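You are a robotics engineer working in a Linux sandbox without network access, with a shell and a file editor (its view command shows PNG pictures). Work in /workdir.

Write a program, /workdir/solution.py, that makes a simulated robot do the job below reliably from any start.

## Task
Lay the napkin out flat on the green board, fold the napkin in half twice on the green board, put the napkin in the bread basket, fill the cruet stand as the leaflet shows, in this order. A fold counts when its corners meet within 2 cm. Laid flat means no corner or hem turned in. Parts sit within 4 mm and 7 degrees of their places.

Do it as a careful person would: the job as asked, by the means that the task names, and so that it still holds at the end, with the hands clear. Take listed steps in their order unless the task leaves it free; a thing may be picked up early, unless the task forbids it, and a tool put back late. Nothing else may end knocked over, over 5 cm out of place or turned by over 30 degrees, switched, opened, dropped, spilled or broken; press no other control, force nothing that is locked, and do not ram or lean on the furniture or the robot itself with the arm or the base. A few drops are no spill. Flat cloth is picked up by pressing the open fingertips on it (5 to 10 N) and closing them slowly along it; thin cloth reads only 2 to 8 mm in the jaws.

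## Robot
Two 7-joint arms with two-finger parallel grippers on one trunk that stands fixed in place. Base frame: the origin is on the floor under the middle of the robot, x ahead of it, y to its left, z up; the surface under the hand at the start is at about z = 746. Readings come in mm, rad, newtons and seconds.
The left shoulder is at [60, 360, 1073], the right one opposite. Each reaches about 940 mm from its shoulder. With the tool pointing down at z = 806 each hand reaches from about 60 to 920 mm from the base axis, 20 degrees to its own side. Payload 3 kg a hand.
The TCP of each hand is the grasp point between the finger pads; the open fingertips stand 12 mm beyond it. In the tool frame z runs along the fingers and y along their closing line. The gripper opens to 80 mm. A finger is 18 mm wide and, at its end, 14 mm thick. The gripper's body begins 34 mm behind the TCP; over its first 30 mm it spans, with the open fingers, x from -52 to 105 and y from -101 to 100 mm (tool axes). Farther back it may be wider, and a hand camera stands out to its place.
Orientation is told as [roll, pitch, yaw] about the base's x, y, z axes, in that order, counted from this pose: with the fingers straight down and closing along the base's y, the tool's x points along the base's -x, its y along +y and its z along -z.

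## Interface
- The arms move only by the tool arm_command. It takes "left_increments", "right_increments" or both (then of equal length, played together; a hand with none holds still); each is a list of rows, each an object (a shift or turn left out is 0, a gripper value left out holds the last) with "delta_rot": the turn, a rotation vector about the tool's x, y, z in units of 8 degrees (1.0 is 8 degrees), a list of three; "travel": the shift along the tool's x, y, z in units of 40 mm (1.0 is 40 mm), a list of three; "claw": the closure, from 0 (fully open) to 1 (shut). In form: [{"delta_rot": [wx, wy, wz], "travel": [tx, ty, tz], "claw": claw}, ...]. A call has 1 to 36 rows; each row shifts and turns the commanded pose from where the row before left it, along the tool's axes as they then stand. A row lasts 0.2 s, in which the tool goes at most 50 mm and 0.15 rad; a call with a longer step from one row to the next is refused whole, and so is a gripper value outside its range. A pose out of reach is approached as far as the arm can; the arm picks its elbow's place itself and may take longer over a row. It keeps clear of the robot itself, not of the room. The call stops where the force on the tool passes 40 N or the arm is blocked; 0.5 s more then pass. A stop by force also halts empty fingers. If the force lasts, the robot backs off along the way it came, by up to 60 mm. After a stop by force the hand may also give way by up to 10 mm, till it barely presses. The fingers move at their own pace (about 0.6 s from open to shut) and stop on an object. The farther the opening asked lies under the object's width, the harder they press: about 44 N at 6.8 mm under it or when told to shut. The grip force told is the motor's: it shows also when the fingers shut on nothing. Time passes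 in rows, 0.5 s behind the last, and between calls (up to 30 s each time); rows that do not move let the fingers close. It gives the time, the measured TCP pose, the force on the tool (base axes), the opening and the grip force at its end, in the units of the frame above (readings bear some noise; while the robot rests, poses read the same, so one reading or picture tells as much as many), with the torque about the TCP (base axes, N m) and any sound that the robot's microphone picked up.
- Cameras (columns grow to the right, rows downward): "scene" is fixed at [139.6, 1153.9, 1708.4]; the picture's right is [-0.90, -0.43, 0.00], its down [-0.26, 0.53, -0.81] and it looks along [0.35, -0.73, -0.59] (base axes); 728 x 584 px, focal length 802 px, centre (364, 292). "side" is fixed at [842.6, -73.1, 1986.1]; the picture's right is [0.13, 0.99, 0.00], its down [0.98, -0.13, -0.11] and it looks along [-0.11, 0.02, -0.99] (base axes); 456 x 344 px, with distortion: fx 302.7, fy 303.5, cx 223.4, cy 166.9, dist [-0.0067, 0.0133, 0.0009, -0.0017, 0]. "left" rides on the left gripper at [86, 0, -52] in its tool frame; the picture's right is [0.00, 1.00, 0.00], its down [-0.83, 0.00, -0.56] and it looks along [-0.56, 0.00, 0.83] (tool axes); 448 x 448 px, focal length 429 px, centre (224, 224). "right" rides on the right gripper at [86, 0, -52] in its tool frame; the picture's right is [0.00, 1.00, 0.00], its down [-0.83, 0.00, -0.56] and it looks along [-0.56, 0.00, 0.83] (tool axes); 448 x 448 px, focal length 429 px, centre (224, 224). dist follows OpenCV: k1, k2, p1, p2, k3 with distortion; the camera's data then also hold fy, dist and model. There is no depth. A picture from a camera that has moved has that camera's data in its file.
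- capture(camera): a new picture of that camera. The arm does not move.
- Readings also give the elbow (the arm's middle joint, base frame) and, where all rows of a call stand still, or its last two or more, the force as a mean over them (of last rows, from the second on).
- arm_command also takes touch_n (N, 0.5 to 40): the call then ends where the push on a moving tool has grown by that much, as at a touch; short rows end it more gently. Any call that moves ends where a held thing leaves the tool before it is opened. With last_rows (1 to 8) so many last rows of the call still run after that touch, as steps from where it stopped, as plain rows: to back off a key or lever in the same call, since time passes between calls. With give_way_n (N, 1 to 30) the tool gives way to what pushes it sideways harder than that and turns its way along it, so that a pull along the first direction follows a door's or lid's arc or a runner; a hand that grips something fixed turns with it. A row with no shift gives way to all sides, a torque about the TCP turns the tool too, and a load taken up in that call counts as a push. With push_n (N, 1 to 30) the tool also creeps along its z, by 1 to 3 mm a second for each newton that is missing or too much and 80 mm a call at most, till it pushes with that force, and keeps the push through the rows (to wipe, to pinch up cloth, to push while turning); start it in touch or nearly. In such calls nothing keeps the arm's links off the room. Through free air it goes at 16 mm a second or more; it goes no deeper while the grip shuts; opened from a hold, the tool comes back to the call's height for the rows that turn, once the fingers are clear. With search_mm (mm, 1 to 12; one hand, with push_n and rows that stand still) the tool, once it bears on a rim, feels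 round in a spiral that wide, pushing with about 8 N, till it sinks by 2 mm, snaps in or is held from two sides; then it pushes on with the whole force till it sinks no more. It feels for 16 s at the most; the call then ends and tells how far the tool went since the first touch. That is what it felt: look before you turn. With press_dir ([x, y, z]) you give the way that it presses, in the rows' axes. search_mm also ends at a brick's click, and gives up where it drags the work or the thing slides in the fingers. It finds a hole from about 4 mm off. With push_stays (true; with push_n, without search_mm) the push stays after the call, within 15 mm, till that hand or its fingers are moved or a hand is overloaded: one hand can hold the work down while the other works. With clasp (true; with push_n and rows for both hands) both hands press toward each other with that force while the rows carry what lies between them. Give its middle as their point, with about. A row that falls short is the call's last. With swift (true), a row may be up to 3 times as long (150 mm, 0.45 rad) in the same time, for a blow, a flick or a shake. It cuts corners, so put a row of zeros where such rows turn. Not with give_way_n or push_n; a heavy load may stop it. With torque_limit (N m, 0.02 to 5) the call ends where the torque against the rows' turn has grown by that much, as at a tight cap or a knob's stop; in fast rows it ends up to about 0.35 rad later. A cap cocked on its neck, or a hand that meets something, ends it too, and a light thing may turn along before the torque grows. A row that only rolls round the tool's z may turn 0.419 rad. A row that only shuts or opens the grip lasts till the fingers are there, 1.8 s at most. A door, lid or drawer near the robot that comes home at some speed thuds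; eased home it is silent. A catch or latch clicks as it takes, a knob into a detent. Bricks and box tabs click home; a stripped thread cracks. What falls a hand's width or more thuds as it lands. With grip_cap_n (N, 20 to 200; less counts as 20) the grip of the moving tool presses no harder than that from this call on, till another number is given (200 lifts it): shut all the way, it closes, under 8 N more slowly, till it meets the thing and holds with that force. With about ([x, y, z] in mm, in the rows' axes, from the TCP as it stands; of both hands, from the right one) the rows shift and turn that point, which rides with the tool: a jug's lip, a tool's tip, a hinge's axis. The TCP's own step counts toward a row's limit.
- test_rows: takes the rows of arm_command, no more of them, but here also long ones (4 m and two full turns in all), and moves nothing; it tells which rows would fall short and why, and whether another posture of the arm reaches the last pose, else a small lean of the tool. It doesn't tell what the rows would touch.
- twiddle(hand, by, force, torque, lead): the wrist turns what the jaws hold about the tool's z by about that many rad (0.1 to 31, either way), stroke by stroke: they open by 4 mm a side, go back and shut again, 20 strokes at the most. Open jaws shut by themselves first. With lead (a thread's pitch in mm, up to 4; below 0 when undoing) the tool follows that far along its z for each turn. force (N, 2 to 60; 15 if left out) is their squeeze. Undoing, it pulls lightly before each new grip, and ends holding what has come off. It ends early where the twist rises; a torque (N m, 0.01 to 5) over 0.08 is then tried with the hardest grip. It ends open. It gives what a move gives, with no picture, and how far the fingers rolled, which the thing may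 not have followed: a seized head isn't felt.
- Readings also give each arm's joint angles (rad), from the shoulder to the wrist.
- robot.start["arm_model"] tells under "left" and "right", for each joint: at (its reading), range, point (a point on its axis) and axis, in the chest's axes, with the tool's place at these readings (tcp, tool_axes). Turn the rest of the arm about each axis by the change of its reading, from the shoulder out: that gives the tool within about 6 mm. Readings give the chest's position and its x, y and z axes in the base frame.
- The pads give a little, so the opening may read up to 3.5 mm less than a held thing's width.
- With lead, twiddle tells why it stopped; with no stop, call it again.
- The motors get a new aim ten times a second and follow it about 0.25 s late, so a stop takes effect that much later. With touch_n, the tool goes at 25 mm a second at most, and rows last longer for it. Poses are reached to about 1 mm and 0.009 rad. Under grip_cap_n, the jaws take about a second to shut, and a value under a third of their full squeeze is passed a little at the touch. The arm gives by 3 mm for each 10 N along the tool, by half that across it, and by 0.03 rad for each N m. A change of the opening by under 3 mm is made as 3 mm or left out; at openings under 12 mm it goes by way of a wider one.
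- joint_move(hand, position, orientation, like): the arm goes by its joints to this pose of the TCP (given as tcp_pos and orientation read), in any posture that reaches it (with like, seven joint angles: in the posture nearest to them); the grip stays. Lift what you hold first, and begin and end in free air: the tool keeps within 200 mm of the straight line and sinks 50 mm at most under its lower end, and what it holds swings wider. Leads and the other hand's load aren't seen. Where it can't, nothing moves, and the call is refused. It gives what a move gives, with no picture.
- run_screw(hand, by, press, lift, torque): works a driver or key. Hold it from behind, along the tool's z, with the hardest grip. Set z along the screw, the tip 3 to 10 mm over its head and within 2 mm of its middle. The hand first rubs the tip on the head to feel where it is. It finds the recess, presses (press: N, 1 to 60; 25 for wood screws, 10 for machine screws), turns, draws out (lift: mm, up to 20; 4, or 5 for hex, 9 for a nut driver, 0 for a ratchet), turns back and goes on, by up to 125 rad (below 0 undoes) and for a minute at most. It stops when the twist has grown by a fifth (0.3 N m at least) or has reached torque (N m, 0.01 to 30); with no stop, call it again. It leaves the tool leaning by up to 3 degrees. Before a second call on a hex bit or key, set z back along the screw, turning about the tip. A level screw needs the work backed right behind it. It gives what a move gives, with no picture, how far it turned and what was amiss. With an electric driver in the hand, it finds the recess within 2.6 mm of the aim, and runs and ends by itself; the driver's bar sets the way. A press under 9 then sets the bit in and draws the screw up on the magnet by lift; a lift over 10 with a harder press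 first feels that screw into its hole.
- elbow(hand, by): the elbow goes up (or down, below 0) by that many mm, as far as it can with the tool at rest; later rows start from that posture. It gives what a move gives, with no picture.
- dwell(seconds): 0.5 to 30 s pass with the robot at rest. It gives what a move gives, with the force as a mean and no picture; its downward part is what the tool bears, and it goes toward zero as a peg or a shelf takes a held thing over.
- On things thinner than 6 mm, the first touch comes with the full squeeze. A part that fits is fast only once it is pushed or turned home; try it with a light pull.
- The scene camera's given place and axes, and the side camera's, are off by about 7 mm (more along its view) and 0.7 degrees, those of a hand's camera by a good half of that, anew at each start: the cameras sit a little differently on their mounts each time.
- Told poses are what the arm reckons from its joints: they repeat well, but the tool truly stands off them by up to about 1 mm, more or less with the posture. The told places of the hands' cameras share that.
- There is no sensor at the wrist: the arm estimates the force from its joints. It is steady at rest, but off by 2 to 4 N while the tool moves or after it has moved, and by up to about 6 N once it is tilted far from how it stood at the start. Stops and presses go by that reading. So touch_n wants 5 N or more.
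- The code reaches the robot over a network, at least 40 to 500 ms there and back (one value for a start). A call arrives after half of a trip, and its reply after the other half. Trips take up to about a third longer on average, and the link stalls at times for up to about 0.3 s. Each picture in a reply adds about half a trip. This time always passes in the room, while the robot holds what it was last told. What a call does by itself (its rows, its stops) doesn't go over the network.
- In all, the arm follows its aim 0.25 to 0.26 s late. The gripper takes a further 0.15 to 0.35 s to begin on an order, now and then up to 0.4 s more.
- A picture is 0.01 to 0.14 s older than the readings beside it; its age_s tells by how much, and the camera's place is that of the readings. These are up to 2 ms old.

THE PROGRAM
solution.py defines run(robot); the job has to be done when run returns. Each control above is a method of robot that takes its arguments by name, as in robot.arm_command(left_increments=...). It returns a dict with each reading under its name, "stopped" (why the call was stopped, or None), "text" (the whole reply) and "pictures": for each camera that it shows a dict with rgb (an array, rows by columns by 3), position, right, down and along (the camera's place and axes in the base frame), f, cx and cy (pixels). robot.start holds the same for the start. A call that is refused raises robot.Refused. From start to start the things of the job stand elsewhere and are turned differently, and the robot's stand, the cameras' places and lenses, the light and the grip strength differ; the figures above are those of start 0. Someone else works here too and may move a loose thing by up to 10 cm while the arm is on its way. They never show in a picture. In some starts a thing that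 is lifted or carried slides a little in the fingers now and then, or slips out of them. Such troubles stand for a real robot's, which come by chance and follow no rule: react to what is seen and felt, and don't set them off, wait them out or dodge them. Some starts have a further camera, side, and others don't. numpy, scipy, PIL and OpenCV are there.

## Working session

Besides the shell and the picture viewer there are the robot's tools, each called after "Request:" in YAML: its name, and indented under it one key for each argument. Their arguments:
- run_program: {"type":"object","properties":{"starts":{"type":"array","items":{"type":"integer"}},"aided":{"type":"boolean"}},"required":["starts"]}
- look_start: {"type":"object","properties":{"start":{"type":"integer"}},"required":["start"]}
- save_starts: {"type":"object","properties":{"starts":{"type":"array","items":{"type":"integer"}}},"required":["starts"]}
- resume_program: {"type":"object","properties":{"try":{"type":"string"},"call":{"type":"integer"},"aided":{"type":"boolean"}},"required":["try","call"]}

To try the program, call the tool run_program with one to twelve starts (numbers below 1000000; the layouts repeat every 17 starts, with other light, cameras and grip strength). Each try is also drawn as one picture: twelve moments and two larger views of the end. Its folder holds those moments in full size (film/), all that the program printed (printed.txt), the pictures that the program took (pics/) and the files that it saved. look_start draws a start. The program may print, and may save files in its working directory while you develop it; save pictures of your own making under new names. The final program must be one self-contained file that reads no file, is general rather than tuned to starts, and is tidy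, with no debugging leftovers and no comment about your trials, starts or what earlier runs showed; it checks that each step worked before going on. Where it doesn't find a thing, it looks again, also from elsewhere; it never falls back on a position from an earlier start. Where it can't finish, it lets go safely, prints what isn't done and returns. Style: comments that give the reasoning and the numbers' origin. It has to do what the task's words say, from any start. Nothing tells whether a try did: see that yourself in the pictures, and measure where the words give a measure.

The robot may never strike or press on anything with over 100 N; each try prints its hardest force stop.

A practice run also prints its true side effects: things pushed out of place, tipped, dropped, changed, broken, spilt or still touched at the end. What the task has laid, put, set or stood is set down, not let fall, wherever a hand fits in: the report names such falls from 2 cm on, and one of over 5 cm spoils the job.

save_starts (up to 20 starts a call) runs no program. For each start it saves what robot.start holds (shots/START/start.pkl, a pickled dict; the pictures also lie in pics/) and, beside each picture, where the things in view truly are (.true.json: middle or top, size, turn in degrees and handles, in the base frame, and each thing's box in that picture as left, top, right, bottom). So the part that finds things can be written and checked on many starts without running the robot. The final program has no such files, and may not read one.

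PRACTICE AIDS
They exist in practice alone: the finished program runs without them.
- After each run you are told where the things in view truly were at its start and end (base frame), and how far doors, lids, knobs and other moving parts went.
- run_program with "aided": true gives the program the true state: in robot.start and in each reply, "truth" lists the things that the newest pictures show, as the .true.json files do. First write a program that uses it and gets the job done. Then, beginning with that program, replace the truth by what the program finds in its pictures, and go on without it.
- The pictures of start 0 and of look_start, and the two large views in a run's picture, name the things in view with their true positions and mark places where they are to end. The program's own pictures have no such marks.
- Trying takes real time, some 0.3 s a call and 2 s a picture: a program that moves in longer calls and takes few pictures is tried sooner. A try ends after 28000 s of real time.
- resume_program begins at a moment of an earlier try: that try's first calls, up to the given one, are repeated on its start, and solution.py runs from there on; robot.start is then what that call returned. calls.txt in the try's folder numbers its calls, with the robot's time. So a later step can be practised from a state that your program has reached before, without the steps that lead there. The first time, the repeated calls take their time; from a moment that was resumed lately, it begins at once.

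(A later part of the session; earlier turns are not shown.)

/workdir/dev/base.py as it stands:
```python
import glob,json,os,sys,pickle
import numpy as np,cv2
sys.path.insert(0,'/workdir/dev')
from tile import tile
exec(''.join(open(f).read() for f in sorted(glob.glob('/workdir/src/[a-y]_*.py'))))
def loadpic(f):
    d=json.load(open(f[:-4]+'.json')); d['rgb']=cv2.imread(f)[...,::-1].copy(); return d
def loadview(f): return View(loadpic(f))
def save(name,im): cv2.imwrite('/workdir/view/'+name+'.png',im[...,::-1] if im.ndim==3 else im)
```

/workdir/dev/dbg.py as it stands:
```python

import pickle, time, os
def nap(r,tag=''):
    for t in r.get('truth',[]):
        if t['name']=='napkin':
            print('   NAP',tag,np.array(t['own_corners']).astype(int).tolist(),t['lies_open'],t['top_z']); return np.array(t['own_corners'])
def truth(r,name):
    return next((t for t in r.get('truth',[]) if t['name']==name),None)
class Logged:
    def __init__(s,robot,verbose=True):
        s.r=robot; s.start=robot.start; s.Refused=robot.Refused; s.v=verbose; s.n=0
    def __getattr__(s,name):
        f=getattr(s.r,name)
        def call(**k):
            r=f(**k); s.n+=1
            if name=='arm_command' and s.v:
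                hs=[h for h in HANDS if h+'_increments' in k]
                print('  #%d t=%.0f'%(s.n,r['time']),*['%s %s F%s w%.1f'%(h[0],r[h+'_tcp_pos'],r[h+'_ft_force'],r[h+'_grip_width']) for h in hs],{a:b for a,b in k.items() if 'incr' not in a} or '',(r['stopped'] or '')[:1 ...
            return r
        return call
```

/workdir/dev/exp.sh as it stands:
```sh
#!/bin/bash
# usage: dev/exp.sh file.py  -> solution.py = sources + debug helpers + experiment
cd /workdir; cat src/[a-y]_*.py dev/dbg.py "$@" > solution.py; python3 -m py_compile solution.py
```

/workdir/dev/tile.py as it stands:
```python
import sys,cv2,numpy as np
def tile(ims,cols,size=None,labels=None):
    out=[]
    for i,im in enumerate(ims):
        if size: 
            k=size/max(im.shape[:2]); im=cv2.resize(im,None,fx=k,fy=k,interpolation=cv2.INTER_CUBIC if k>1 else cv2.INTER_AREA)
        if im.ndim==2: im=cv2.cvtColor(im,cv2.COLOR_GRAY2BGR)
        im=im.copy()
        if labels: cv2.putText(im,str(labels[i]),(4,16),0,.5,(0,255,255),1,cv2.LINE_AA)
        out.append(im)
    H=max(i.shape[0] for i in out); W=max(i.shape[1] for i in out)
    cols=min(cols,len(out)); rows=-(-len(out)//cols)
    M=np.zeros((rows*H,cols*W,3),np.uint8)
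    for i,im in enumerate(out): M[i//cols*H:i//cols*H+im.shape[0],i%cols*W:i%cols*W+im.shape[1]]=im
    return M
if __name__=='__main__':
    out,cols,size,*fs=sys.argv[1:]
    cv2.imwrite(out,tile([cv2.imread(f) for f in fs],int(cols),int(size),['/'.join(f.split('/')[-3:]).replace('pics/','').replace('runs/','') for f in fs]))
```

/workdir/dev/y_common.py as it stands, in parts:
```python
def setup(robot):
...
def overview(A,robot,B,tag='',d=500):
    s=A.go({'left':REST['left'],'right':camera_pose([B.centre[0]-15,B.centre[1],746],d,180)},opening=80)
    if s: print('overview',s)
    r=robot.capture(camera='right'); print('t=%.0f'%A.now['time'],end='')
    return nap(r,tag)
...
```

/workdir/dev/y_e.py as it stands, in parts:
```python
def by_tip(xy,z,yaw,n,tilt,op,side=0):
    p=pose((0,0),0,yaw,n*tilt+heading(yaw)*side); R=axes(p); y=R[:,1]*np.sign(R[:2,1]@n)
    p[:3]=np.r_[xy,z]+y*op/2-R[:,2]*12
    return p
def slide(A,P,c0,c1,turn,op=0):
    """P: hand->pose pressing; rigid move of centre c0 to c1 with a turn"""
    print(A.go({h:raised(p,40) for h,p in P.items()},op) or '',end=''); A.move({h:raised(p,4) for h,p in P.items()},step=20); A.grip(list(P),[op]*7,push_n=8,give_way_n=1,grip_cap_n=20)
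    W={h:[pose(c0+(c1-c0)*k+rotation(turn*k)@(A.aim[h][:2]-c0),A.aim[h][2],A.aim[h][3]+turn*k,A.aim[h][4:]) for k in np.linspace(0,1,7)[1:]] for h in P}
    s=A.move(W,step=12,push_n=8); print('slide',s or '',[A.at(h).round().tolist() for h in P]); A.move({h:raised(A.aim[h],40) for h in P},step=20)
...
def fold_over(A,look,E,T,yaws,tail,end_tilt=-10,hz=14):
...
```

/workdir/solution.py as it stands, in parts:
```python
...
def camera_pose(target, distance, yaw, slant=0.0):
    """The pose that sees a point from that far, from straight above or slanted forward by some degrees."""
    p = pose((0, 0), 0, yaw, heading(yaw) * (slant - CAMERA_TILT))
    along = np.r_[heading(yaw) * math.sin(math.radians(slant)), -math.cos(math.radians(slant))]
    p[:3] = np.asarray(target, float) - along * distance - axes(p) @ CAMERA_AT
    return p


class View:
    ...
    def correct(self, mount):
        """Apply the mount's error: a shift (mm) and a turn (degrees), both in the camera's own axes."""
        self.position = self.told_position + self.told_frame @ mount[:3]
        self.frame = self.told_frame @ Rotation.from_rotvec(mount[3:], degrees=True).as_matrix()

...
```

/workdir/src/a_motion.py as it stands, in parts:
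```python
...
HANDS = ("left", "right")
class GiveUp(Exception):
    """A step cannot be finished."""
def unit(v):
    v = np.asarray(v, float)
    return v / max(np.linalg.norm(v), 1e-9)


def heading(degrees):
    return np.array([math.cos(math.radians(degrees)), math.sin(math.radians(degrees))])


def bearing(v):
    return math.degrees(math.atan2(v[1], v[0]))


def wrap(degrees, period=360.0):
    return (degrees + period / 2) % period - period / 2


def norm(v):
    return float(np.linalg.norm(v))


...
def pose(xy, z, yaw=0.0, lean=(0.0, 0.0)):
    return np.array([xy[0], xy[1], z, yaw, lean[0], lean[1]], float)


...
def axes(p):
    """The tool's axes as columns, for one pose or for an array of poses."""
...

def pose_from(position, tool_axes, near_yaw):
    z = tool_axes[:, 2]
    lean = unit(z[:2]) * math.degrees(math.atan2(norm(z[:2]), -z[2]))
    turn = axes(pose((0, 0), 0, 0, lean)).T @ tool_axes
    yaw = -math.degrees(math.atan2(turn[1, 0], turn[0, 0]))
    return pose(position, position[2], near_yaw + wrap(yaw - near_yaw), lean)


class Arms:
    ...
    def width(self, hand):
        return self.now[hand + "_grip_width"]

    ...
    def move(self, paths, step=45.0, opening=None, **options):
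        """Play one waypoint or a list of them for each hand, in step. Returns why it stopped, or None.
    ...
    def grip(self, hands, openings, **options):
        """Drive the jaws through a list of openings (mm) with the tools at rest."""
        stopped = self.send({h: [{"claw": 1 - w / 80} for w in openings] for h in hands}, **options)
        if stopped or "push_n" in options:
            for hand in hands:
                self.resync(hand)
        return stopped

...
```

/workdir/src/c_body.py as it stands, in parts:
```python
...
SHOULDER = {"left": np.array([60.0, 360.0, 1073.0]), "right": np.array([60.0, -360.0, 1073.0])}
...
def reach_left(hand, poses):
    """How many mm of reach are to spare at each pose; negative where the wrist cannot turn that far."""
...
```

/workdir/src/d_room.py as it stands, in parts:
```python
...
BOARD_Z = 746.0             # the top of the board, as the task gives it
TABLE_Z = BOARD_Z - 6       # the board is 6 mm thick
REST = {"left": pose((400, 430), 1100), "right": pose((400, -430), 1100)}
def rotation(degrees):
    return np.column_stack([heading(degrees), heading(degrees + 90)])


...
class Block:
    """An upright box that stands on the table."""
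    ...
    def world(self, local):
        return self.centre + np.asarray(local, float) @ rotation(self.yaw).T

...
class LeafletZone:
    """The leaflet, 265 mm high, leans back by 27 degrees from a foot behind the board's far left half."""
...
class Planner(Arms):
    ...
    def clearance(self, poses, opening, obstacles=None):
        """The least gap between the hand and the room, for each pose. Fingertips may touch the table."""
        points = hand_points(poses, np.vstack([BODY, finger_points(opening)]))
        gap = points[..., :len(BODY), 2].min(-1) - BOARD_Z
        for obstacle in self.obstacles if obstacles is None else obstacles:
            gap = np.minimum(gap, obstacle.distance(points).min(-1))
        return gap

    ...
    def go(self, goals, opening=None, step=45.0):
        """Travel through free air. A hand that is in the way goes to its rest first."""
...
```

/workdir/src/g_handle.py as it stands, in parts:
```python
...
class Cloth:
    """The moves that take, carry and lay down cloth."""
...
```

View /workdir/shots/10/pics/000_scene.png

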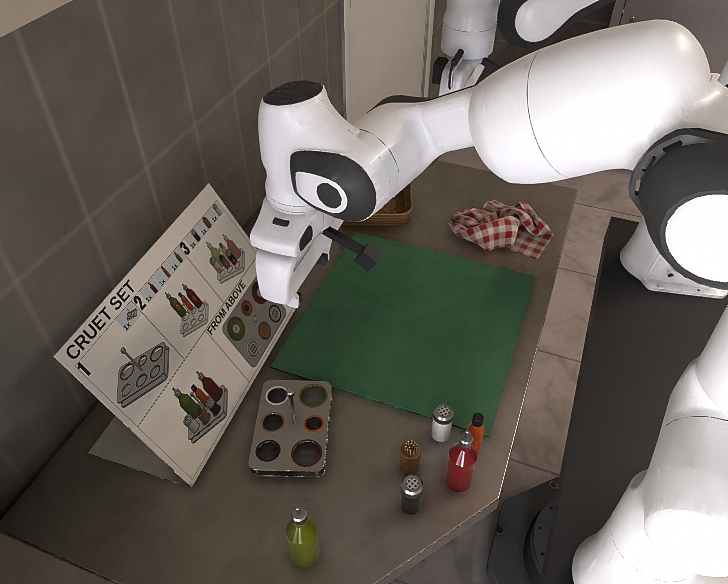

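```bash
cd /workdir; cat > dev/y22.py <<'EOF'
def edge_grasp(A,look,Y,yaws,edge):
    H=list(Y); n=heading(0)
    f=lambda h,dx,z,t,op=79:by_tip((edge+dx,Y[h]),740+z,yaws[h],n,t,op)
    print(A.go({h:f(h,-28,30,21) for h in H},79) or '',end=''); print(A.move({h:[f(h,-28,-19,21),f(h,-7,-19,21)] for h in H},step=10) or '',end=''); look('under')
    A.move({h:[f(h,-3,-9,29),f(h,-3,-2,34),f(h,-3,6,35)] for h in H},step=5); look('lift')
    A.move({h:f(h,-3,6,35,0) for h in H},step=4,opening=[79,0]); A.grip(H,[0]*4); print('w',[A.width(h) for h in H]); look('closed')
def run(robot):
    robot=Logged(robot,0); A,B=setup(robot); C=Cloth(A,B)
    S=lambda tag:nap(robot.capture(camera='scene'),tag)
    def look(tag): S(tag); [robot.capture(camera=h) for h in HANDS if tag in ('under','lift','closed')]
    A.obstacles=A.obstacles[1:]+[Block(B.world((0,628)),0,(600,400),885)]
    K=S('start')[:,:2]; yaws={'left':-90,'right':90}; edge=400.; over=17
    c=(K[0]+K[1])/2; b=bearing(K[0]-K[1])-90
    slide(A,{h:pose(c+rotation(b)@(90,k*115),760,yaws[h]+b) for h,k in zip(HANDS,(1,-1))},c,np.array([edge-over,B.centre[1]]),-b,op=0)
    K=S('dragged')[:,:2]
    K[:2,0]=edge-over
    E={h:K[0]+(K[1]-K[0])*k for h,k in (('left',.1),('right',.9))}; T={h:K[3]+(K[2]-K[3])*k for h,k in (('left',.1),('right',.9))}
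    edge_grasp(A,look,{h:E[h][1] for h in E},yaws,edge); fold_over(A,look,E,T,yaws,{h:over-4 for h in E})
    overview(A,robot,B)
EOF
dev/exp.sh dev/y_common.py dev/y_e.py dev/y22.py
```

```text
(no output)
```

Request:
resume_program:
  try: "048_start0"
  call: 108
  aided: true

```text
start 0: the program ran to its end; ended at 247 s after 33 calls; force stops 0; side effects: none; picture: runs/056_start0/film.png
truly, at the start (base frame, mm): napkin middle [586.0, -309.0, 758.0], its own corners [[638.0, -295.0, 740.0], [674.0, -344.0, 762.0], [602.0, -392.0, 778.0], [512.0, -215.0, 741.0]], 29% lying open; green board top [645.0, 40.0, 746.0], turned 90.0 degrees; bread basket top [860.0, -352.0, 745.0], turned -89.0 degrees; cruet stand middle [739.0, 482.0, 796.0], turned -112.0 degrees; oil cruet middle [476.0, 279.0, 810.0], turned -132.0 degrees; chilli oil bottle middle [731.0, 284.0, 789.0], turned -150.0 degrees; vinegar cruet middle [606.0, 373.0, 810.0], turned -104.0 degrees; salt shaker middle [603.0, 552.0, 773.0], turned 129.0 degrees; toothpick holder middle [612.0, 479.0, 771.0], turned -154.0 degrees; pepper shaker middle [548.0, 302.0, 773.0], turned 99.0 degrees; cruet stand leaflet middle [965.0, 375.0, 873.0], turned -84.0 degrees
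truly, at the end (base frame, mm): napkin middle [638.0, 44.0, 747.0], its own corners [[715.0, 208.0, 757.0], [719.0, -116.0, 758.0], [717.0, -124.0, 747.0], [710.0, 211.0, 753.0]], 51% lying open; green board top [645.0, 40.0, 746.0], turned 90.0 degrees; bread basket top [860.0, -352.0, 745.0], turned -89.0 degrees; cruet stand middle [739.0, 482.0, 796.0], turned -112.0 degrees; oil cruet middle [476.0, 279.0, 810.0], turned -133.0 degrees; chilli oil bottle middle [731.0, 284.0, 789.0], turned -150.0 degrees; vinegar cruet middle [606.0, 373.0, 810.0], turned -104.0 degrees; salt shaker middle [603.0, 552.0, 773.0], turned 129.0 degrees; toothpick holder middle [612.0, 479.0, 771.0], turned -154.0 degrees; pepper shaker middle [548.0, 302.0, 773.0], turned 99.0 degrees
   NAP start [[469, 190, 747], [451, -131, 749], [782, -152, 747], [791, 183, 755]] 0.98 758.0
slide  [[474.0, 156.0, 760.0, -90.0, 1.0, -0.0], [474.0, -75.0, 759.0, 90.0, -1.0, 0.0]]
   NAP dragged [[386, 201, 733], [387, -120, 732], [715, -125, 747], [710, 210, 755]] 0.99 755.0
   NAP under [[386, 201, 735], [390, -120, 734], [715, -125, 747], [710, 210, 755]] 0.98 755.0
   NAP lift [[385, 198, 749], [393, -121, 749], [715, -125, 747], [710, 209, 755]] 0.98 760.0
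w [1.8, 1.8]
   NAP closed [[430, 197, 782], [416, -106, 779], [715, -125, 747], [710, 209, 755]] 0.92 782.0
   NAP near [[670, 207, 827], [677, -110, 828], [716, -125, 747], [710, 210, 755]] 0.5 828.0
   NAP down [[700, 208, 775], [703, -110, 774], [716, -124, 747], [710, 209, 755]] 0.5 775.0
   NAP open [[715, 208, 757], [719, -116, 758], [717, -124, 747], [710, 211, 753]] 0.51 758.0
   NAP free [[715, 208, 757], [719, -116, 758], [717, -124, 747], [710, 211, 753]] 0.51 758.0
t=246   NAP  [[715, 208, 757], [719, -116, 758], [717, -124, 747], [710, 211, 753]] 0.51 758.0
```

```bash
cd /workdir; P=runs/056_start0/pics; python3 dev/tile.py view/a.png 4 340 $(ls $P/*_left.png $P/*_right.png | tail -7)
```

```text
(no output)
```

View /workdir/view/a.png

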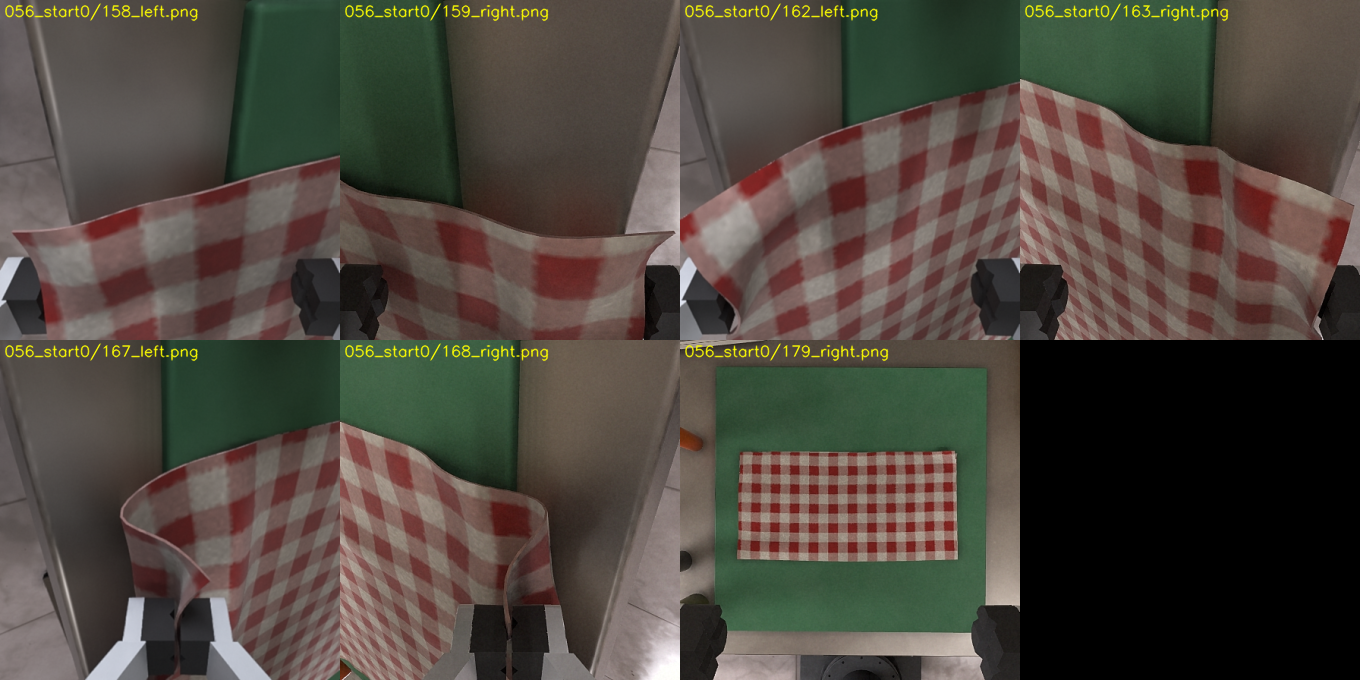

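```bash
cd /workdir; cat > src/b_camera.py <<'EOF'


# ----------------------------------------------------------------------------- cameras

CAMERA_AT = np.array([86.0, 0.0, -52.0])    # on the hand, in tool axes
CAMERA_TILT = 34.3                          # degrees between its view and the fingers


def camera_pose(target, distance, yaw, slant=0.0):
    """The pose that sees a point from that far, from straight above or slanted forward by some degrees."""
    p = pose((0, 0), 0, yaw, heading(yaw) * (slant - CAMERA_TILT))
    along = np.r_[heading(yaw) * math.sin(math.radians(slant)), -math.cos(math.radians(slant))]
    p[:3] = np.asarray(target, float) - along * distance - axes(p) @ CAMERA_AT
    return p


def on_level(xy, z):
    xy = np.asarray(xy, float)
    return np.concatenate([xy, np.broadcast_to(z, xy.shape[:-1])[..., None]], -1)


def sample(image, pixels):
    """Bilinear values of an image at an array of (column, row) places."""
    where = [pixels[..., 1], pixels[..., 0]]
    if image.ndim == 2:
        return ndimage.map_coordinates(image.astype(np.float32), where, order=1, mode="nearest")
    return np.stack([sample(image[..., k], pixels) for k in range(image.shape[2])], -1)


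def redness(rgb):
    """About -0.2 on the board, 0.1 on the table and on white checks, 0.55 on red checks."""
    rgb = np.asarray(rgb, np.float32)
    return (rgb[..., 0] - rgb[..., 1]) / (rgb[..., 0] + rgb[..., 1] + 8)


def is_green(rgb):
    """The board's green; the oil is a yellow green with as much red in it as green."""
    rgb = np.asarray(rgb, np.float32)
    return (redness(rgb) < -0.09) & (rgb[..., 2] > 0.4 * rgb[..., 1]) & (rgb[..., 2] < 0.97 * rgb[..., 1])


def disc(radius):
    size = 2 * round(radius) + 1
    return cv2.getStructuringElement(cv2.MORPH_ELLIPSE, (size, size))


def opened(mask, radius):
    return cv2.morphologyEx(mask.astype(np.uint8), cv2.MORPH_OPEN, disc(radius)) > 0


def closed(mask, radius):
    return cv2.morphologyEx(mask.astype(np.uint8), cv2.MORPH_CLOSE, disc(radius)) > 0


def grown(mask, radius):
    return cv2.dilate(mask.astype(np.uint8), disc(radius)) > 0


def largest(mask):
    labels, count = ndimage.label(mask)
    return labels == 1 + np.argmax(np.bincount(labels.ravel())[1:]) if count else mask


class View:
    """A picture with its pinhole camera. `seen` leaves out what the hand's own fingers cover."""

    def __init__(self, picture, mount=np.zeros(6), opening=None):
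        self.rgb = np.asarray(picture["rgb"])
        self.focal = picture["f"]
        self.centre = np.array([picture["cx"], picture["cy"]]) - 0.5
        self.told_position = np.array(picture["position"], float)
        self.told_frame = np.column_stack([picture[k] for k in ("right", "down", "along")])
        self.correct(mount)
        self.seen = np.ones(self.rgb.shape[:2], bool)
        if opening is not None:
            # The fingertips are about 100 mm from the lens and show below row 335 of 448.
            rows, columns = np.indices(self.seen.shape)
            aside = np.abs(columns - self.centre[0]) / self.focal * 100 - opening / 2
            self.seen = (rows < 0.72 * len(rows)) | (aside < -8) | (aside > 30)

    def correct(self, mount):
        """Apply the mount's error: a shift (mm) and a turn (degrees), both in the camera's own axes."""
        self.position = self.told_position + self.told_frame @ mount[:3]
        self.frame = self.told_frame @ Rotation.from_rotvec(mount[3:], degrees=True).as_matrix()

    def project(self, points):
        local = (np.asarray(points, float) - self.position) @ self.frame
        return local[..., :2] / np.maximum(local[..., 2:], 1e-3) * self.focal + self.centre

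    def rays(self, pixels):
        flat = (np.asarray(pixels, float) - self.centre) / self.focal
        return np.concatenate([flat, np.ones_like(flat[..., :1])], -1) @ self.frame.T

    def locate(self, pixels, z):
        """Where the pixels' rays meet a level."""
        rays = self.rays(pixels)
        return (self.position + rays * ((z - self.position[2]) / np.minimum(rays[..., 2:], -1e-3)))[..., :2]

    def shows(self, points):
        pixels = np.round(self.project(points)).astype(int)
        inner = np.clip(pixels, 1, np.array(self.seen.shape[::-1]) - 2)
        return (inner == pixels).all(-1) & self.seen[inner[..., 1], inner[..., 0]]

    def colours(self, points):
        return sample(self.rgb, self.project(points))


class Plan:
    """One level of a view, redrawn from straight above at a pixel per mm: columns along x, rows along y."""

    def __init__(self, view, centre, half, z):
        self.view, self.origin = view, np.round(np.subtract(centre, half))
        rows, columns = np.indices((2 * half, 2 * half))
        self.xy = self.origin + np.stack([columns, rows], -1)
        points = on_level(self.xy, z)
        self.rgb = cv2.remap(view.rgb, view.project(points).astype(np.float32), None, cv2.INTER_CUBIC,
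                             borderMode=cv2.BORDER_REPLICATE).astype(np.float32)
        self.seen = view.shows(points)

    def at(self, image, xy):
        return sample(image, np.asarray(xy, float) - self.origin)
EOF
cat > src/e_survey.py <<'EOF'


# ----------------------------------------------------------------------------- board, table and cameras

def enclosing_block(xy, top):
    """The smallest rectangle round some points, with its first axis the one nearer to the base's x."""
    centre, _, angle = cv2.minAreaRect(np.asarray(xy, np.float32))
    block = Block(centre, wrap(angle, 90), (0, 0), top)
    block.half = np.abs(block.local(xy)).max(0)
    return block


def board_in(views, around, half):
    """The rectangle round the largest green patch that the views show together, or None."""
    plans = [Plan(view, around, half, BOARD_Z) for view in views]
    green = np.any([is_green(cv2.blur(plan.rgb, (5, 5))) & plan.seen for plan in plans], 0)
    green = largest(opened(green, 6))
    return enclosing_block(plans[0].xy[green], BOARD_Z) if green.sum() > 150 ** 2 else None


def board_edges(view, board):
    """Pixels where the green ends, searched across the four sides of the expected board."""
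    offsets = np.arange(-16, 16.1, 0.5)
    found = []
    for axis, sign in itertools.product((0, 1), (1, -1)):
        local = np.zeros((60, len(offsets), 2))
        local[..., 1 - axis] = np.linspace(-0.94, 0.94, 60)[:, None] * board.half[1 - axis]
        local[..., axis] = sign * (board.half[axis] + offsets)
        points = on_level(board.world(local), BOARD_Z)
        colours = view.colours(points)
        for line, colour, shown in zip(points, colours, view.shows(points).all(1)):
            green = ndimage.uniform_filter1d(colour[:, 1] - colour[:, 0], 3)
            inside, beyond = np.median(green[:10]), np.median(green[-10:])
            if shown and is_green(colour[:10].mean(0)) and -0.02 < redness(colour[-10:].mean(0)) < 0.2:
                last = np.nonzero(green > (inside + beyond) / 2)[0][-1]
                if last < len(green) - 1:
                    part = (green[last] - (inside + beyond) / 2) / (green[last] - green[last + 1])
                    found.append((*view.project(line[last] + part * (line[last + 1] - line[last])), axis, sign))
    return np.reshape(found, (-1, 4))


def calibrate(views, board):
    """Fit the board and both cameras' mounts to the board's edges, seen by each hand from several sides."""
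    def unpack(x):
        return {"left": x[:6], "right": x[6:12]}, Block(x[12:14], x[14], x[15:17], BOARD_Z)

    def misfit(x):
        mounts, block = unpack(x)
        # The mounts are off by about 4 mm and 0.4 degrees; an edge point is good to about a mm.
        parts = [x[:12] / np.tile([4, 4, 4, 0.4, 0.4, 0.4], 2)]
        for (hand, view), points in zip(views, edges):
            view.correct(mounts[hand])
            axis, sign = points[:, 2].astype(int), points[:, 3]
            # The outline is the board's rounded top edge, or its foot where the camera sees that side.
            beyond = [sign * block.local(view.locate(points[:, :2], z))[np.arange(len(axis)), axis] - block.half[axis]
                      for z in (BOARD_Z - 1, TABLE_Z + 1)]
            parts.append(np.minimum(*beyond))
        return np.concatenate(parts)

    x = np.r_[np.zeros(12), board.centre, board.yaw, board.half]
    for _ in range(2):
        edges = [board_edges(view, unpack(x)[1]) for _, view in views]
        x = optimize.least_squares(misfit, x, loss="soft_l1", x_scale="jac").x
    errors = np.abs(misfit(x)[12:])
    if len(errors) < 400 or np.median(errors) > 1.5:
        raise GiveUp("the board's edges do not fit a rectangle")
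    return unpack(x)
EOF
cat > dev/t2.py <<'EOF'
from base import *
import time
L=pickle.load(open('/workdir/runs/053_start0/log.pkl','rb'))
V=[(l['hand'],View(l['pic'],opening=80)) for l in L if l['tag']=='cal']
t=time.time(); B=board_in([V[0][1]],(600,0),450); print(B.centre,B.yaw,B.half,time.time()-t)
np.set_printoptions(precision=2,suppress=True)
for sel in ([0,1,2,3,4,5,6,7],[0,2,3,4,6,7],[0,1,3,4,5,7]):
    m,b=calibrate([V[i] for i in sel],B); print(m,b.centre,b.yaw,b.half,time.time()-t)
m,b=calibrate(V,B)
for h,v in V:
    e=board_edges(v,b); a=e[:,2].astype(int); r=np.minimum(*[e[:,3]*b.local(v.locate(e[:,:2],z))[np.arange(len(a)),a]-b.half[a] for z in (745,741)])
    print(h,[(int(k.sum()),round(float(np.median(r[k])),2),round(float(r[k].std()),2)) for ax in (0,1) for s in (1,-1) if (k:=(a==ax)&(e[:,3]==s)).any()])
pickle.dump(m,open('/workdir/dev/mount0.pkl','wb'))
for s in range(17):
    S=pickle.load(open(f'/workdir/shots/{s}/start.pkl','rb'))
    b=board_in([View(p,opening=80 if k in HANDS else None) for k,p in S['pictures'].items() if k!='side'],(600,0),550); print(s,b.centre.round(),round(b.yaw),b.half.round(),end=' | ')
EOF
cd dev; python3 t2.py
```

```text
[647.00189209  39.48234558] -0.22469329833984375 [203.17883438 208.19449288] 0.17285537719726562
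{'left': array([ -2.78,   2.25, -17.5 ,  -0.14,  -0.25,  -0.09]), 'right': array([ -0.77,   2.34, -11.91,  -0.06,   0.1 ,  -0.31])} [645.16  39.93] 0.051832274481435056 [208.68 213.88] 0.49274277687072754
{'left': array([ -2.5 ,   2.39, -14.72,  -0.1 ,  -0.27,  -0.05]), 'right': array([-0.4 ,  2.51, -9.25, -0.02,  0.08, -0.24])} [645.09  39.96] 0.004746444829789642 [207.59 212.73] 0.730764627456665
{'left': array([ -3.3 ,   0.83, -19.24,  -0.31,  -0.17,  -0.09]), 'right': array([ -0.01,   2.04, -13.51,  -0.07,  -0.  ,  -0.3 ])} [645.09  39.88] 0.02688426425444395 [209.27 214.58] 0.981940507888794
right [(60, -0.81, 0.17), (48, 0.8, 0.13), (51, -0.42, 0.2), (50, 0.42, 0.23)]
right [(48, -0.17, 0.13), (48, 0.28, 0.12), (50, -0.51, 0.21), (60, 0.42, 0.16)]
right [(53, -0.02, 0.21), (48, 0.28, 0.1), (44, -0.84, 0.16), (59, 0.58, 0.16)]
right [(25, -0.18, 0.06), (20, 0.2, 0.07)]
left [(60, 0.07, 0.1), (48, -0.47, 0.18), (51, 0.83, 0.23), (51, -1.02, 0.32)]
left [(48, 0.17, 0.12), (48, -0.13, 0.29), (58, 0.51, 0.21), (51, -0.25, 0.4)]
left [(53, 1.0, 0.24), (50, -0.3, 0.11), (58, 0.4, 0.19), (53, -0.41, 0.16)]
left [(26, -0.45, 0.06), (19, -0.31, 0.22)]
0 [640.  43.] 0 [206. 214.] | 1 [595.  -2.] 0 [205. 215.] | 2 [658. -66.] -1 [213. 217.] | 3 [646.  92.] 0 [211. 215.] | 4 [542. -45.] 0 [206. 225.] | 5 [589. -52.] -1 [212. 216.] | 6 [649. -65.] -1 [206. 215.] | 7 [688. -22.] 0 [215. 213.] | 8 [ 686. -174.] 0 [212. 103.] | 9 [542.   9.] 0 [209. 238.] | 10 [489.   2.] 0 [214. 216.] | 11 [593.  50.] 0 [205. 222.] | 12 [540.  52.] 0 [206. 217.] | 13 [583.  86.] 0 [218. 218.] | 14 [592. -16.] 0 [204. 158.] | 15 [597. -17.] 0 [211. 217.] | 16 [651.  86.] 0 [206. 212.] | 
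```

```bash
cd /workdir; python3 - <<'EOF'
s=open('src/e_survey.py').read()
a=s.index('    def misfit(x):'); 
s=s[:a]+'''    def beyond(x):
        mounts, block = unpack(x)
        parts = []
        for (hand, view), points in zip(views, edges):
            view.correct(mounts[hand])
            axis, sign = points[:, 2].astype(int), points[:, 3]
            # The outline is the board's rounded top edge, or its foot where the camera sees that side.
            parts.append(np.minimum(*[sign * block.local(view.locate(points[:, :2], z))[np.arange(len(axis)), axis]
                                      for z in (BOARD_Z - 1, TABLE_Z + 1)]) - block.half[axis])
        return np.concatenate(parts)

    def misfit(x):
        # The mounts are off by about 3 mm and 0.3 degrees along each axis. The 50 or so points of an edge
        # share the arm's error of about 0.7 mm, so together they count as one measurement.
        return np.r_[x[:12] / np.tile([3, 3, 3, 0.3, 0.3, 0.3], 2), weights * beyond(x) / 0.7 / math.sqrt(50)]

    x = np.r_[np.zeros(12), board.centre, board.yaw, board.half]
    for spread in (10, 3, 2):
        edges = [board_edges(view, unpack(x)[1]) for _, view in views]
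        weights = 1 / (1 + (beyond(x) / spread) ** 2)
        x = optimize.least_squares(misfit, x, x_scale="jac").x
    errors = np.abs(beyond(x))
    if len(errors) < 400 or np.median(errors) > 1.5:
        raise GiveUp("the board's edges do not fit a rectangle")
    return unpack(x)
'''
open('src/e_survey.py','w').write(s)
EOF
cd dev; sed -i '/^for s in range(17)/,$d' t2.py; python3 t2.py
cat > t3.py <<'EOF'
from base import *
np.set_printoptions(precision=2,suppress=True)
L=pickle.load(open('/workdir/runs/053_start0/log.pkl','rb')); m=pickle.load(open('mount0.pkl','rb'))['left']
print([t for t in L[8]['truth'] if t['name']=='cruet stand'])
V=[View(l['pic'],m,80) for l in L if l['tag'].startswith('stand')]
def srect(v,z,c=(739,482),yaw=-112,k=4):
    u,w=np.meshgrid(np.arange(-100,100,1/k),np.arange(70,-70,-1/k)); P=on_level(np.array(c)+np.stack([u,w],-1)@rotation(yaw).T,z)
    return cv2.remap(v.rgb,v.project(P).astype(np.float32),None,cv2.INTER_CUBIC)
for z in range(754,772,2):
    I=[redness(srect(v,z)) for v in V]; print(z,[round(float(np.corrcoef(I[a].ravel(),I[b].ravel())[0,1]),3) for a,b in ((0,1),(0,2),(1,2),(0,3),(2,3))])
EOF
python3 t3.py
```

```text
[647.00189209  39.48234558] -0.22469329833984375 [203.17883438 208.19449288] 0.20421743392944336
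{'left': array([-1.97,  2.93, -3.55, -0.06, -0.33,  0.05]), 'right': array([-0.29,  2.85,  1.63,  0.01,  0.06, -0.13])} [644.9   39.91] -0.11320241294841372 [203.13 208.2 ] 0.7390718460083008
{'left': array([-1.85,  2.54, -2.94, -0.06, -0.32,  0.04]), 'right': array([-0.16,  2.49,  2.04,  0.  ,  0.05, -0.1 ])} [644.82  39.94] -0.10864361992113966 [203.07 208.09] 1.1404221057891846
{'left': array([-2.3 ,  2.53, -3.35, -0.15, -0.25,  0.05]), 'right': array([ 0.07,  2.54,  1.9 , -0.01,  0.01, -0.09])} [644.7   39.78] -0.15243156765949822 [202.93 207.98] 1.534184217453003
right [(60, -0.76, 0.15), (48, 0.82, 0.13), (51, -0.45, 0.21), (50, 0.5, 0.29)]
right [(48, -0.21, 0.13), (48, -0.03, 0.16), (50, -0.8, 0.19), (60, 0.26, 0.19)]
right [(53, 0.11, 0.19), (48, 0.29, 0.1), (44, -0.51, 0.18), (59, 0.71, 0.16)]
right [(24, 0.45, 0.05), (19, 0.77, 0.07)]
left [(60, -0.03, 0.11), (48, -0.4, 0.21), (51, 0.83, 0.25), (50, -1.17, 0.32)]
left [(48, 0.09, 0.15), (48, -0.59, 0.35), (58, 0.29, 0.21), (51, -0.81, 0.33)]
left [(53, 1.14, 0.24), (49, -0.43, 0.1), (58, 0.57, 0.2), (53, -0.27, 0.1)]
left [(26, 0.29, 0.06), (18, -0.04, 0.22)]
[{'name': 'cruet stand', 'centre': [739.0, 482.0, 796.0], 'size': [176.0, 120.0, 113.0], 'yaw': -112.0, 'tilt': 0, 'foot_top_z': [740.0, 853.0]}]
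754 [0.333, 0.351, 0.492, 0.122, 0.082]
756 [0.39, 0.391, 0.541, 0.147, 0.098]
758 [0.459, 0.437, 0.594, 0.181, 0.119]
760 [0.541, 0.488, 0.649, 0.236, 0.15]
762 [0.632, 0.545, 0.704, 0.359, 0.211]
764 [0.727, 0.605, 0.757, 0.616, 0.366]
766 [0.817, 0.668, 0.805, 0.841, 0.704]
768 [0.886, 0.731, 0.844, 0.65, 0.868]
770 [0.923, 0.791, 0.87, 0.348, 0.529]
```

```bash
cd /workdir/dev; sed -i '/^for z in range/,$d' t3.py; cat >> t3.py <<'EOF'
ims=[]
for v in V[:3]:
    im=np.clip(srect(v,767).astype(float)*1.5,0,255).astype(np.uint8)
    ims.append(im)
# radial profiles
rings={'vin':(-55,-27),'chi':(0,-27),'oil':(55,-27),'pep':(-55,30),'too':(0,30),'sal':(55,30)}
# side profiles of the parts
T={t['name']:t for l in L for t in l['truth']}
S=[View(l['pic'],m,80) for l in L if l['tag']=='side']+[V[3]]
def side(v,c,k=4,w=30):
    d=unit(np.array(c)-v.position[:2]); s=np.array([-d[1],d[0]])
    u,z=np.meshgrid(np.arange(-w,w,1/k),np.arange(890,730,-1/k)); P=on_level(np.array(c)+u[...,None]*s,z)
    im=np.clip(cv2.remap(v.rgb,v.project(P).astype(np.float32),None,cv2.INTER_CUBIC)*1.4,0,255).astype(np.uint8)
    for zz in range(740,890,10):
        cv2.line(im,(0,(890-zz)*k),(14,(890-zz)*k),(0,255,255)); cv2.putText(im,str(zz-740),(14,(890-zz)*k+4),0,.35,(0,255,255))
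    for uu in range(-20,21,10): cv2.line(im,((uu+w)*k,0),((uu+w)*k,12),(0,255,255))
    return im
row=np.hstack([side(S[i],T[n]['centre'][:2]) for i,n in ((0,'oil cruet'),(0,'pepper shaker'),(1,'toothpick holder'),(1,'salt shaker'),(2,'chilli oil bottle'),(3,'cruet stand'))])
top=np.hstack(ims[1:])[:,80:1520]
save('a',np.vstack([top,row]))
EOF
python3 t3.py
```

```text
[{'name': 'cruet stand', 'centre': [739.0, 482.0, 796.0], 'size': [176.0, 120.0, 113.0], 'yaw': -112.0, 'tilt': 0, 'foot_top_z': [740.0, 853.0]}]
```

View /workdir/view/a.png

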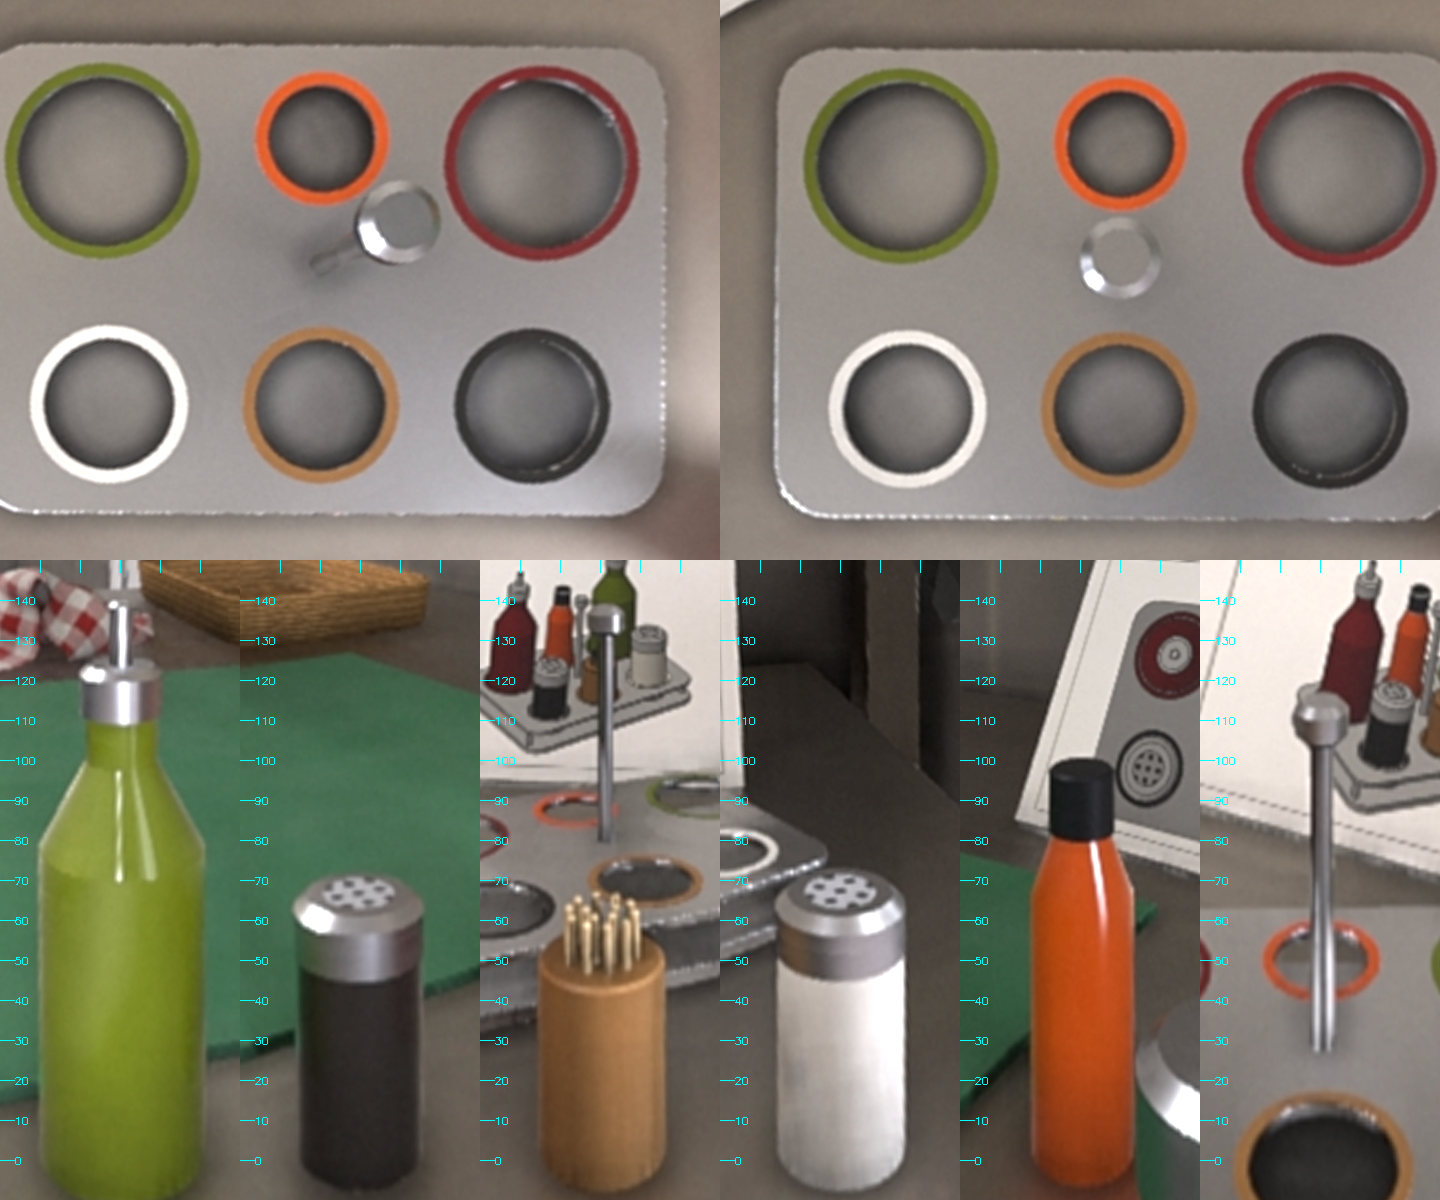

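```bash
cd /workdir; python3 - <<'EOF'
s=open('src/b_camera.py').read()
a=s.index('class Plan:')
s=s[:a]+'''class Plan:
    """One level of a view, redrawn from straight above: columns along x, rows along y, `scale` pixels a mm."""

    def __init__(self, view, centre, half, z, scale=1.0):
        self.view, self.origin, self.scale = view, np.subtract(centre, half), scale
        rows, columns = np.indices((round(2 * half * scale),) * 2)
        self.xy = self.origin + np.stack([columns, rows], -1) / scale
        points = on_level(self.xy, z)
        self.rgb = cv2.remap(view.rgb, view.project(points).astype(np.float32), None, cv2.INTER_CUBIC,
                             borderMode=cv2.BORDER_REPLICATE).astype(np.float32)
        self.seen = view.shows(points)

    def at(self, image, xy):
        return sample(image, (np.asarray(xy, float) - self.origin) * self.scale)
'''
open('src/b_camera.py','w').write(s)
s=open('src/e_survey.py').read()
s=s.replace('''        # The mounts are off by about 3 mm and 0.3 degrees along each axis. The 50 or so points of an edge
        # share the arm's error of about 0.7 mm, so together they count as one measurement.
        return np.r_[x[:12] / np.tile([3, 3, 3, 0.3, 0.3, 0.3], 2), weights * beyond(x) / 0.7 / math.sqrt(50)]
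''','''        # The mounts are off by some 3 mm (more along the view) and 0.3 degrees. The 50 or so points of an edge
        # share the arm's error of about 0.7 mm, so together they count as one measurement. The board's size
        # tells how far away the cameras are, unless it is plainly another board.
        size = x[15:17] - BOARD_HALF
        return np.r_[x[:12] / np.tile([3, 3, 7, 0.3, 0.3, 0.3], 2), weights * beyond(x) / 0.7 / math.sqrt(50),
                     size / 0.5 * (np.abs(board.half - BOARD_HALF).max() < 8)]
''')
s=s.replace('''def enclosing_block''','''BOARD_HALF = np.array([205.0, 210.0])       # the board measures 410 by 420 mm


def enclosing_block''',1)
s+='''

class Worker(Planner):
    """The arms with their cameras, and what they have found out about the table."""

    def __init__(self, robot):
        super().__init__(robot)
        self.mounts = {hand: np.zeros(6) for hand in HANDS}
        self.board = self.table_edge = None

    def picture(self, hand):
        self.now = self.robot.capture(camera=hand)
        return View(self.now["pictures"][hand], self.mounts[hand], self.width(hand))

    def look(self, hand, target, distance, yaw, slant=0.0):
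        """A picture of a point, from as near to the wished side as the arm gets. Empty hands only."""
        wishes = sorted(itertools.product((0, 20, -20, 45, -45, 90, -90), (0, 8, 16, 24, -8, -16), (1, 0.9, 1.15)),
                        key=lambda w: abs(w[0]) / 3 + abs(w[1]) + 100 * abs(w[2] - 1))
        poses = np.array([camera_pose(target, distance * far, yaw + turn, slant + more) for turn, more, far in wishes])
        poses = poses[reach_left(hand, poses) > 15]
        for p in poses[self.clearance(poses, 80) > 20][:4]:
            if not self.go({hand: p}, 80) or self.clearance(self.at(hand), 80) > 20 > norm(self.at(hand)[:3] - p[:3]) / 3:
                return self.picture(hand)
        raise GiveUp(f"the {hand} hand finds no place to look from")

    def overview(self):
        """The whole board from straight above; yaw 180 holds the camera out beyond the hand."""
        self.go({"left": REST["left"]})
        return self.look("right", on_level(self.board.world((-15, 0)), BOARD_Z), 500, 180)

    def find_board(self):
        """Roughly from the first pictures, then from above, searching the table if need be."""
        self.obstacles = [Block((700, 0), 0, (450, 900), 900)]
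        views = [View(picture, opening=80 if name in HANDS else None) for name, picture in self.robot.start["pictures"].items()]
        guess = board_in(views, (600, 0), 550)
        self.go({"left": REST["left"]})
        for spot in ([guess.centre] if guess else []) + [(600, 0), (600, 300), (600, -300)]:
            for _ in range(3):
                guess = board_in([self.look("right", on_level(spot, BOARD_Z) - [15, 0, 0], 520, 180)], spot, 400)
                if guess is None:
                    break
                if norm(guess.centre - spot) < 25:
                    return guess
                spot = guess.centre
        raise GiveUp("no green board is to be seen")

    def survey(self):
        self.board = self.find_board()
        self.keep_to_board()
        views = []
        for hand, side in (("right", 1), ("left", -1)):
            for local, distance, yaw, slant in (((-15, 0), 500, 180, 0), ((0, 0), 480, 100, 15), ((0, 0), 520, 15, 25),
                                                ((-165, -165), 240, 45, 15), ((-165, -165), 240, 150, 0)):
                views.append((hand, self.look(hand, on_level(self.board.world(local), BOARD_Z), distance, yaw * side, slant)))
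            self.go({hand: REST[hand]})
        self.mounts, self.board = calibrate(views, self.board)
        self.keep_to_board()

    def keep_to_board(self):
        """Until they are found, bottles (140 mm) may stand anywhere left of the board, and low things right of it."""
        board = self.board
        self.obstacles = [Block(board.world((0, board.half[1] + 408)), board.yaw, (600, 400), TABLE_Z + 145), LeafletZone(board),
                          Block(board.world((0, -board.half[1] - 408)), board.yaw, (600, 400), TABLE_Z + 70)]
'''
open('src/e_survey.py','w').write(s)
EOF
cat > dev/z1.py <<'EOF'
def run(robot):
    robot=Logged(robot,0); A=Worker(robot); log=[]
    orig=A.picture
    def picture(h):
        v=orig(h); log.append(dict(tag=tag,hand=h,pic=A.now['pictures'][h],truth=A.now['truth'])); return v
    A.picture=picture; tag='cal'
    A.survey(); B=A.board; np.set_printoptions(precision=2,suppress=True); print(A.mounts,B.centre,B.yaw,B.half,A.now['time'])
    tag='basket'; A.look('right',on_level(B.world((230,-360)),760),480,170,0); A.look('right',on_level(B.world((230,-360)),760),480,110,15)
    tag='heap'; A.look('right',on_level(B.world((-80,-350)),760),420,170,0); A.go({'right':REST['right']})
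    tag='parts'
    for uv in ((-70,300),(130,300),(130,480),(-70,480)): A.look('left',on_level(B.world(uv),740),480,-175,0)
    T={t['name']:t for l in log for t in l['truth']}
    for name,top in (('oil cruet',140),('salt shaker',66),('chilli oil bottle',98),('pepper shaker',66),('toothpick holder',62)):
        tag='hover '+name; c=T[name]['centre'][:2]
        s=A.go({'left':pose(c,740+175,-60,unit(c-SHOULDER['left'][:2])*(20 if c[0]>780 else 0))},80); A.picture('left')
    tag='stand'; c=T['cruet stand']['centre'][:2]; A.look('left',on_level(c,767),270,-175,0); A.look('left',on_level(c,767),270,-60,20)
    pickle.dump(dict(log=log,mounts=A.mounts,board=(B.centre,B.yaw,B.half),truth=T),open('log.pkl','wb'))
EOF
dev/exp.sh dev/y_common.py dev/z1.py
```

```text
(no output)
```

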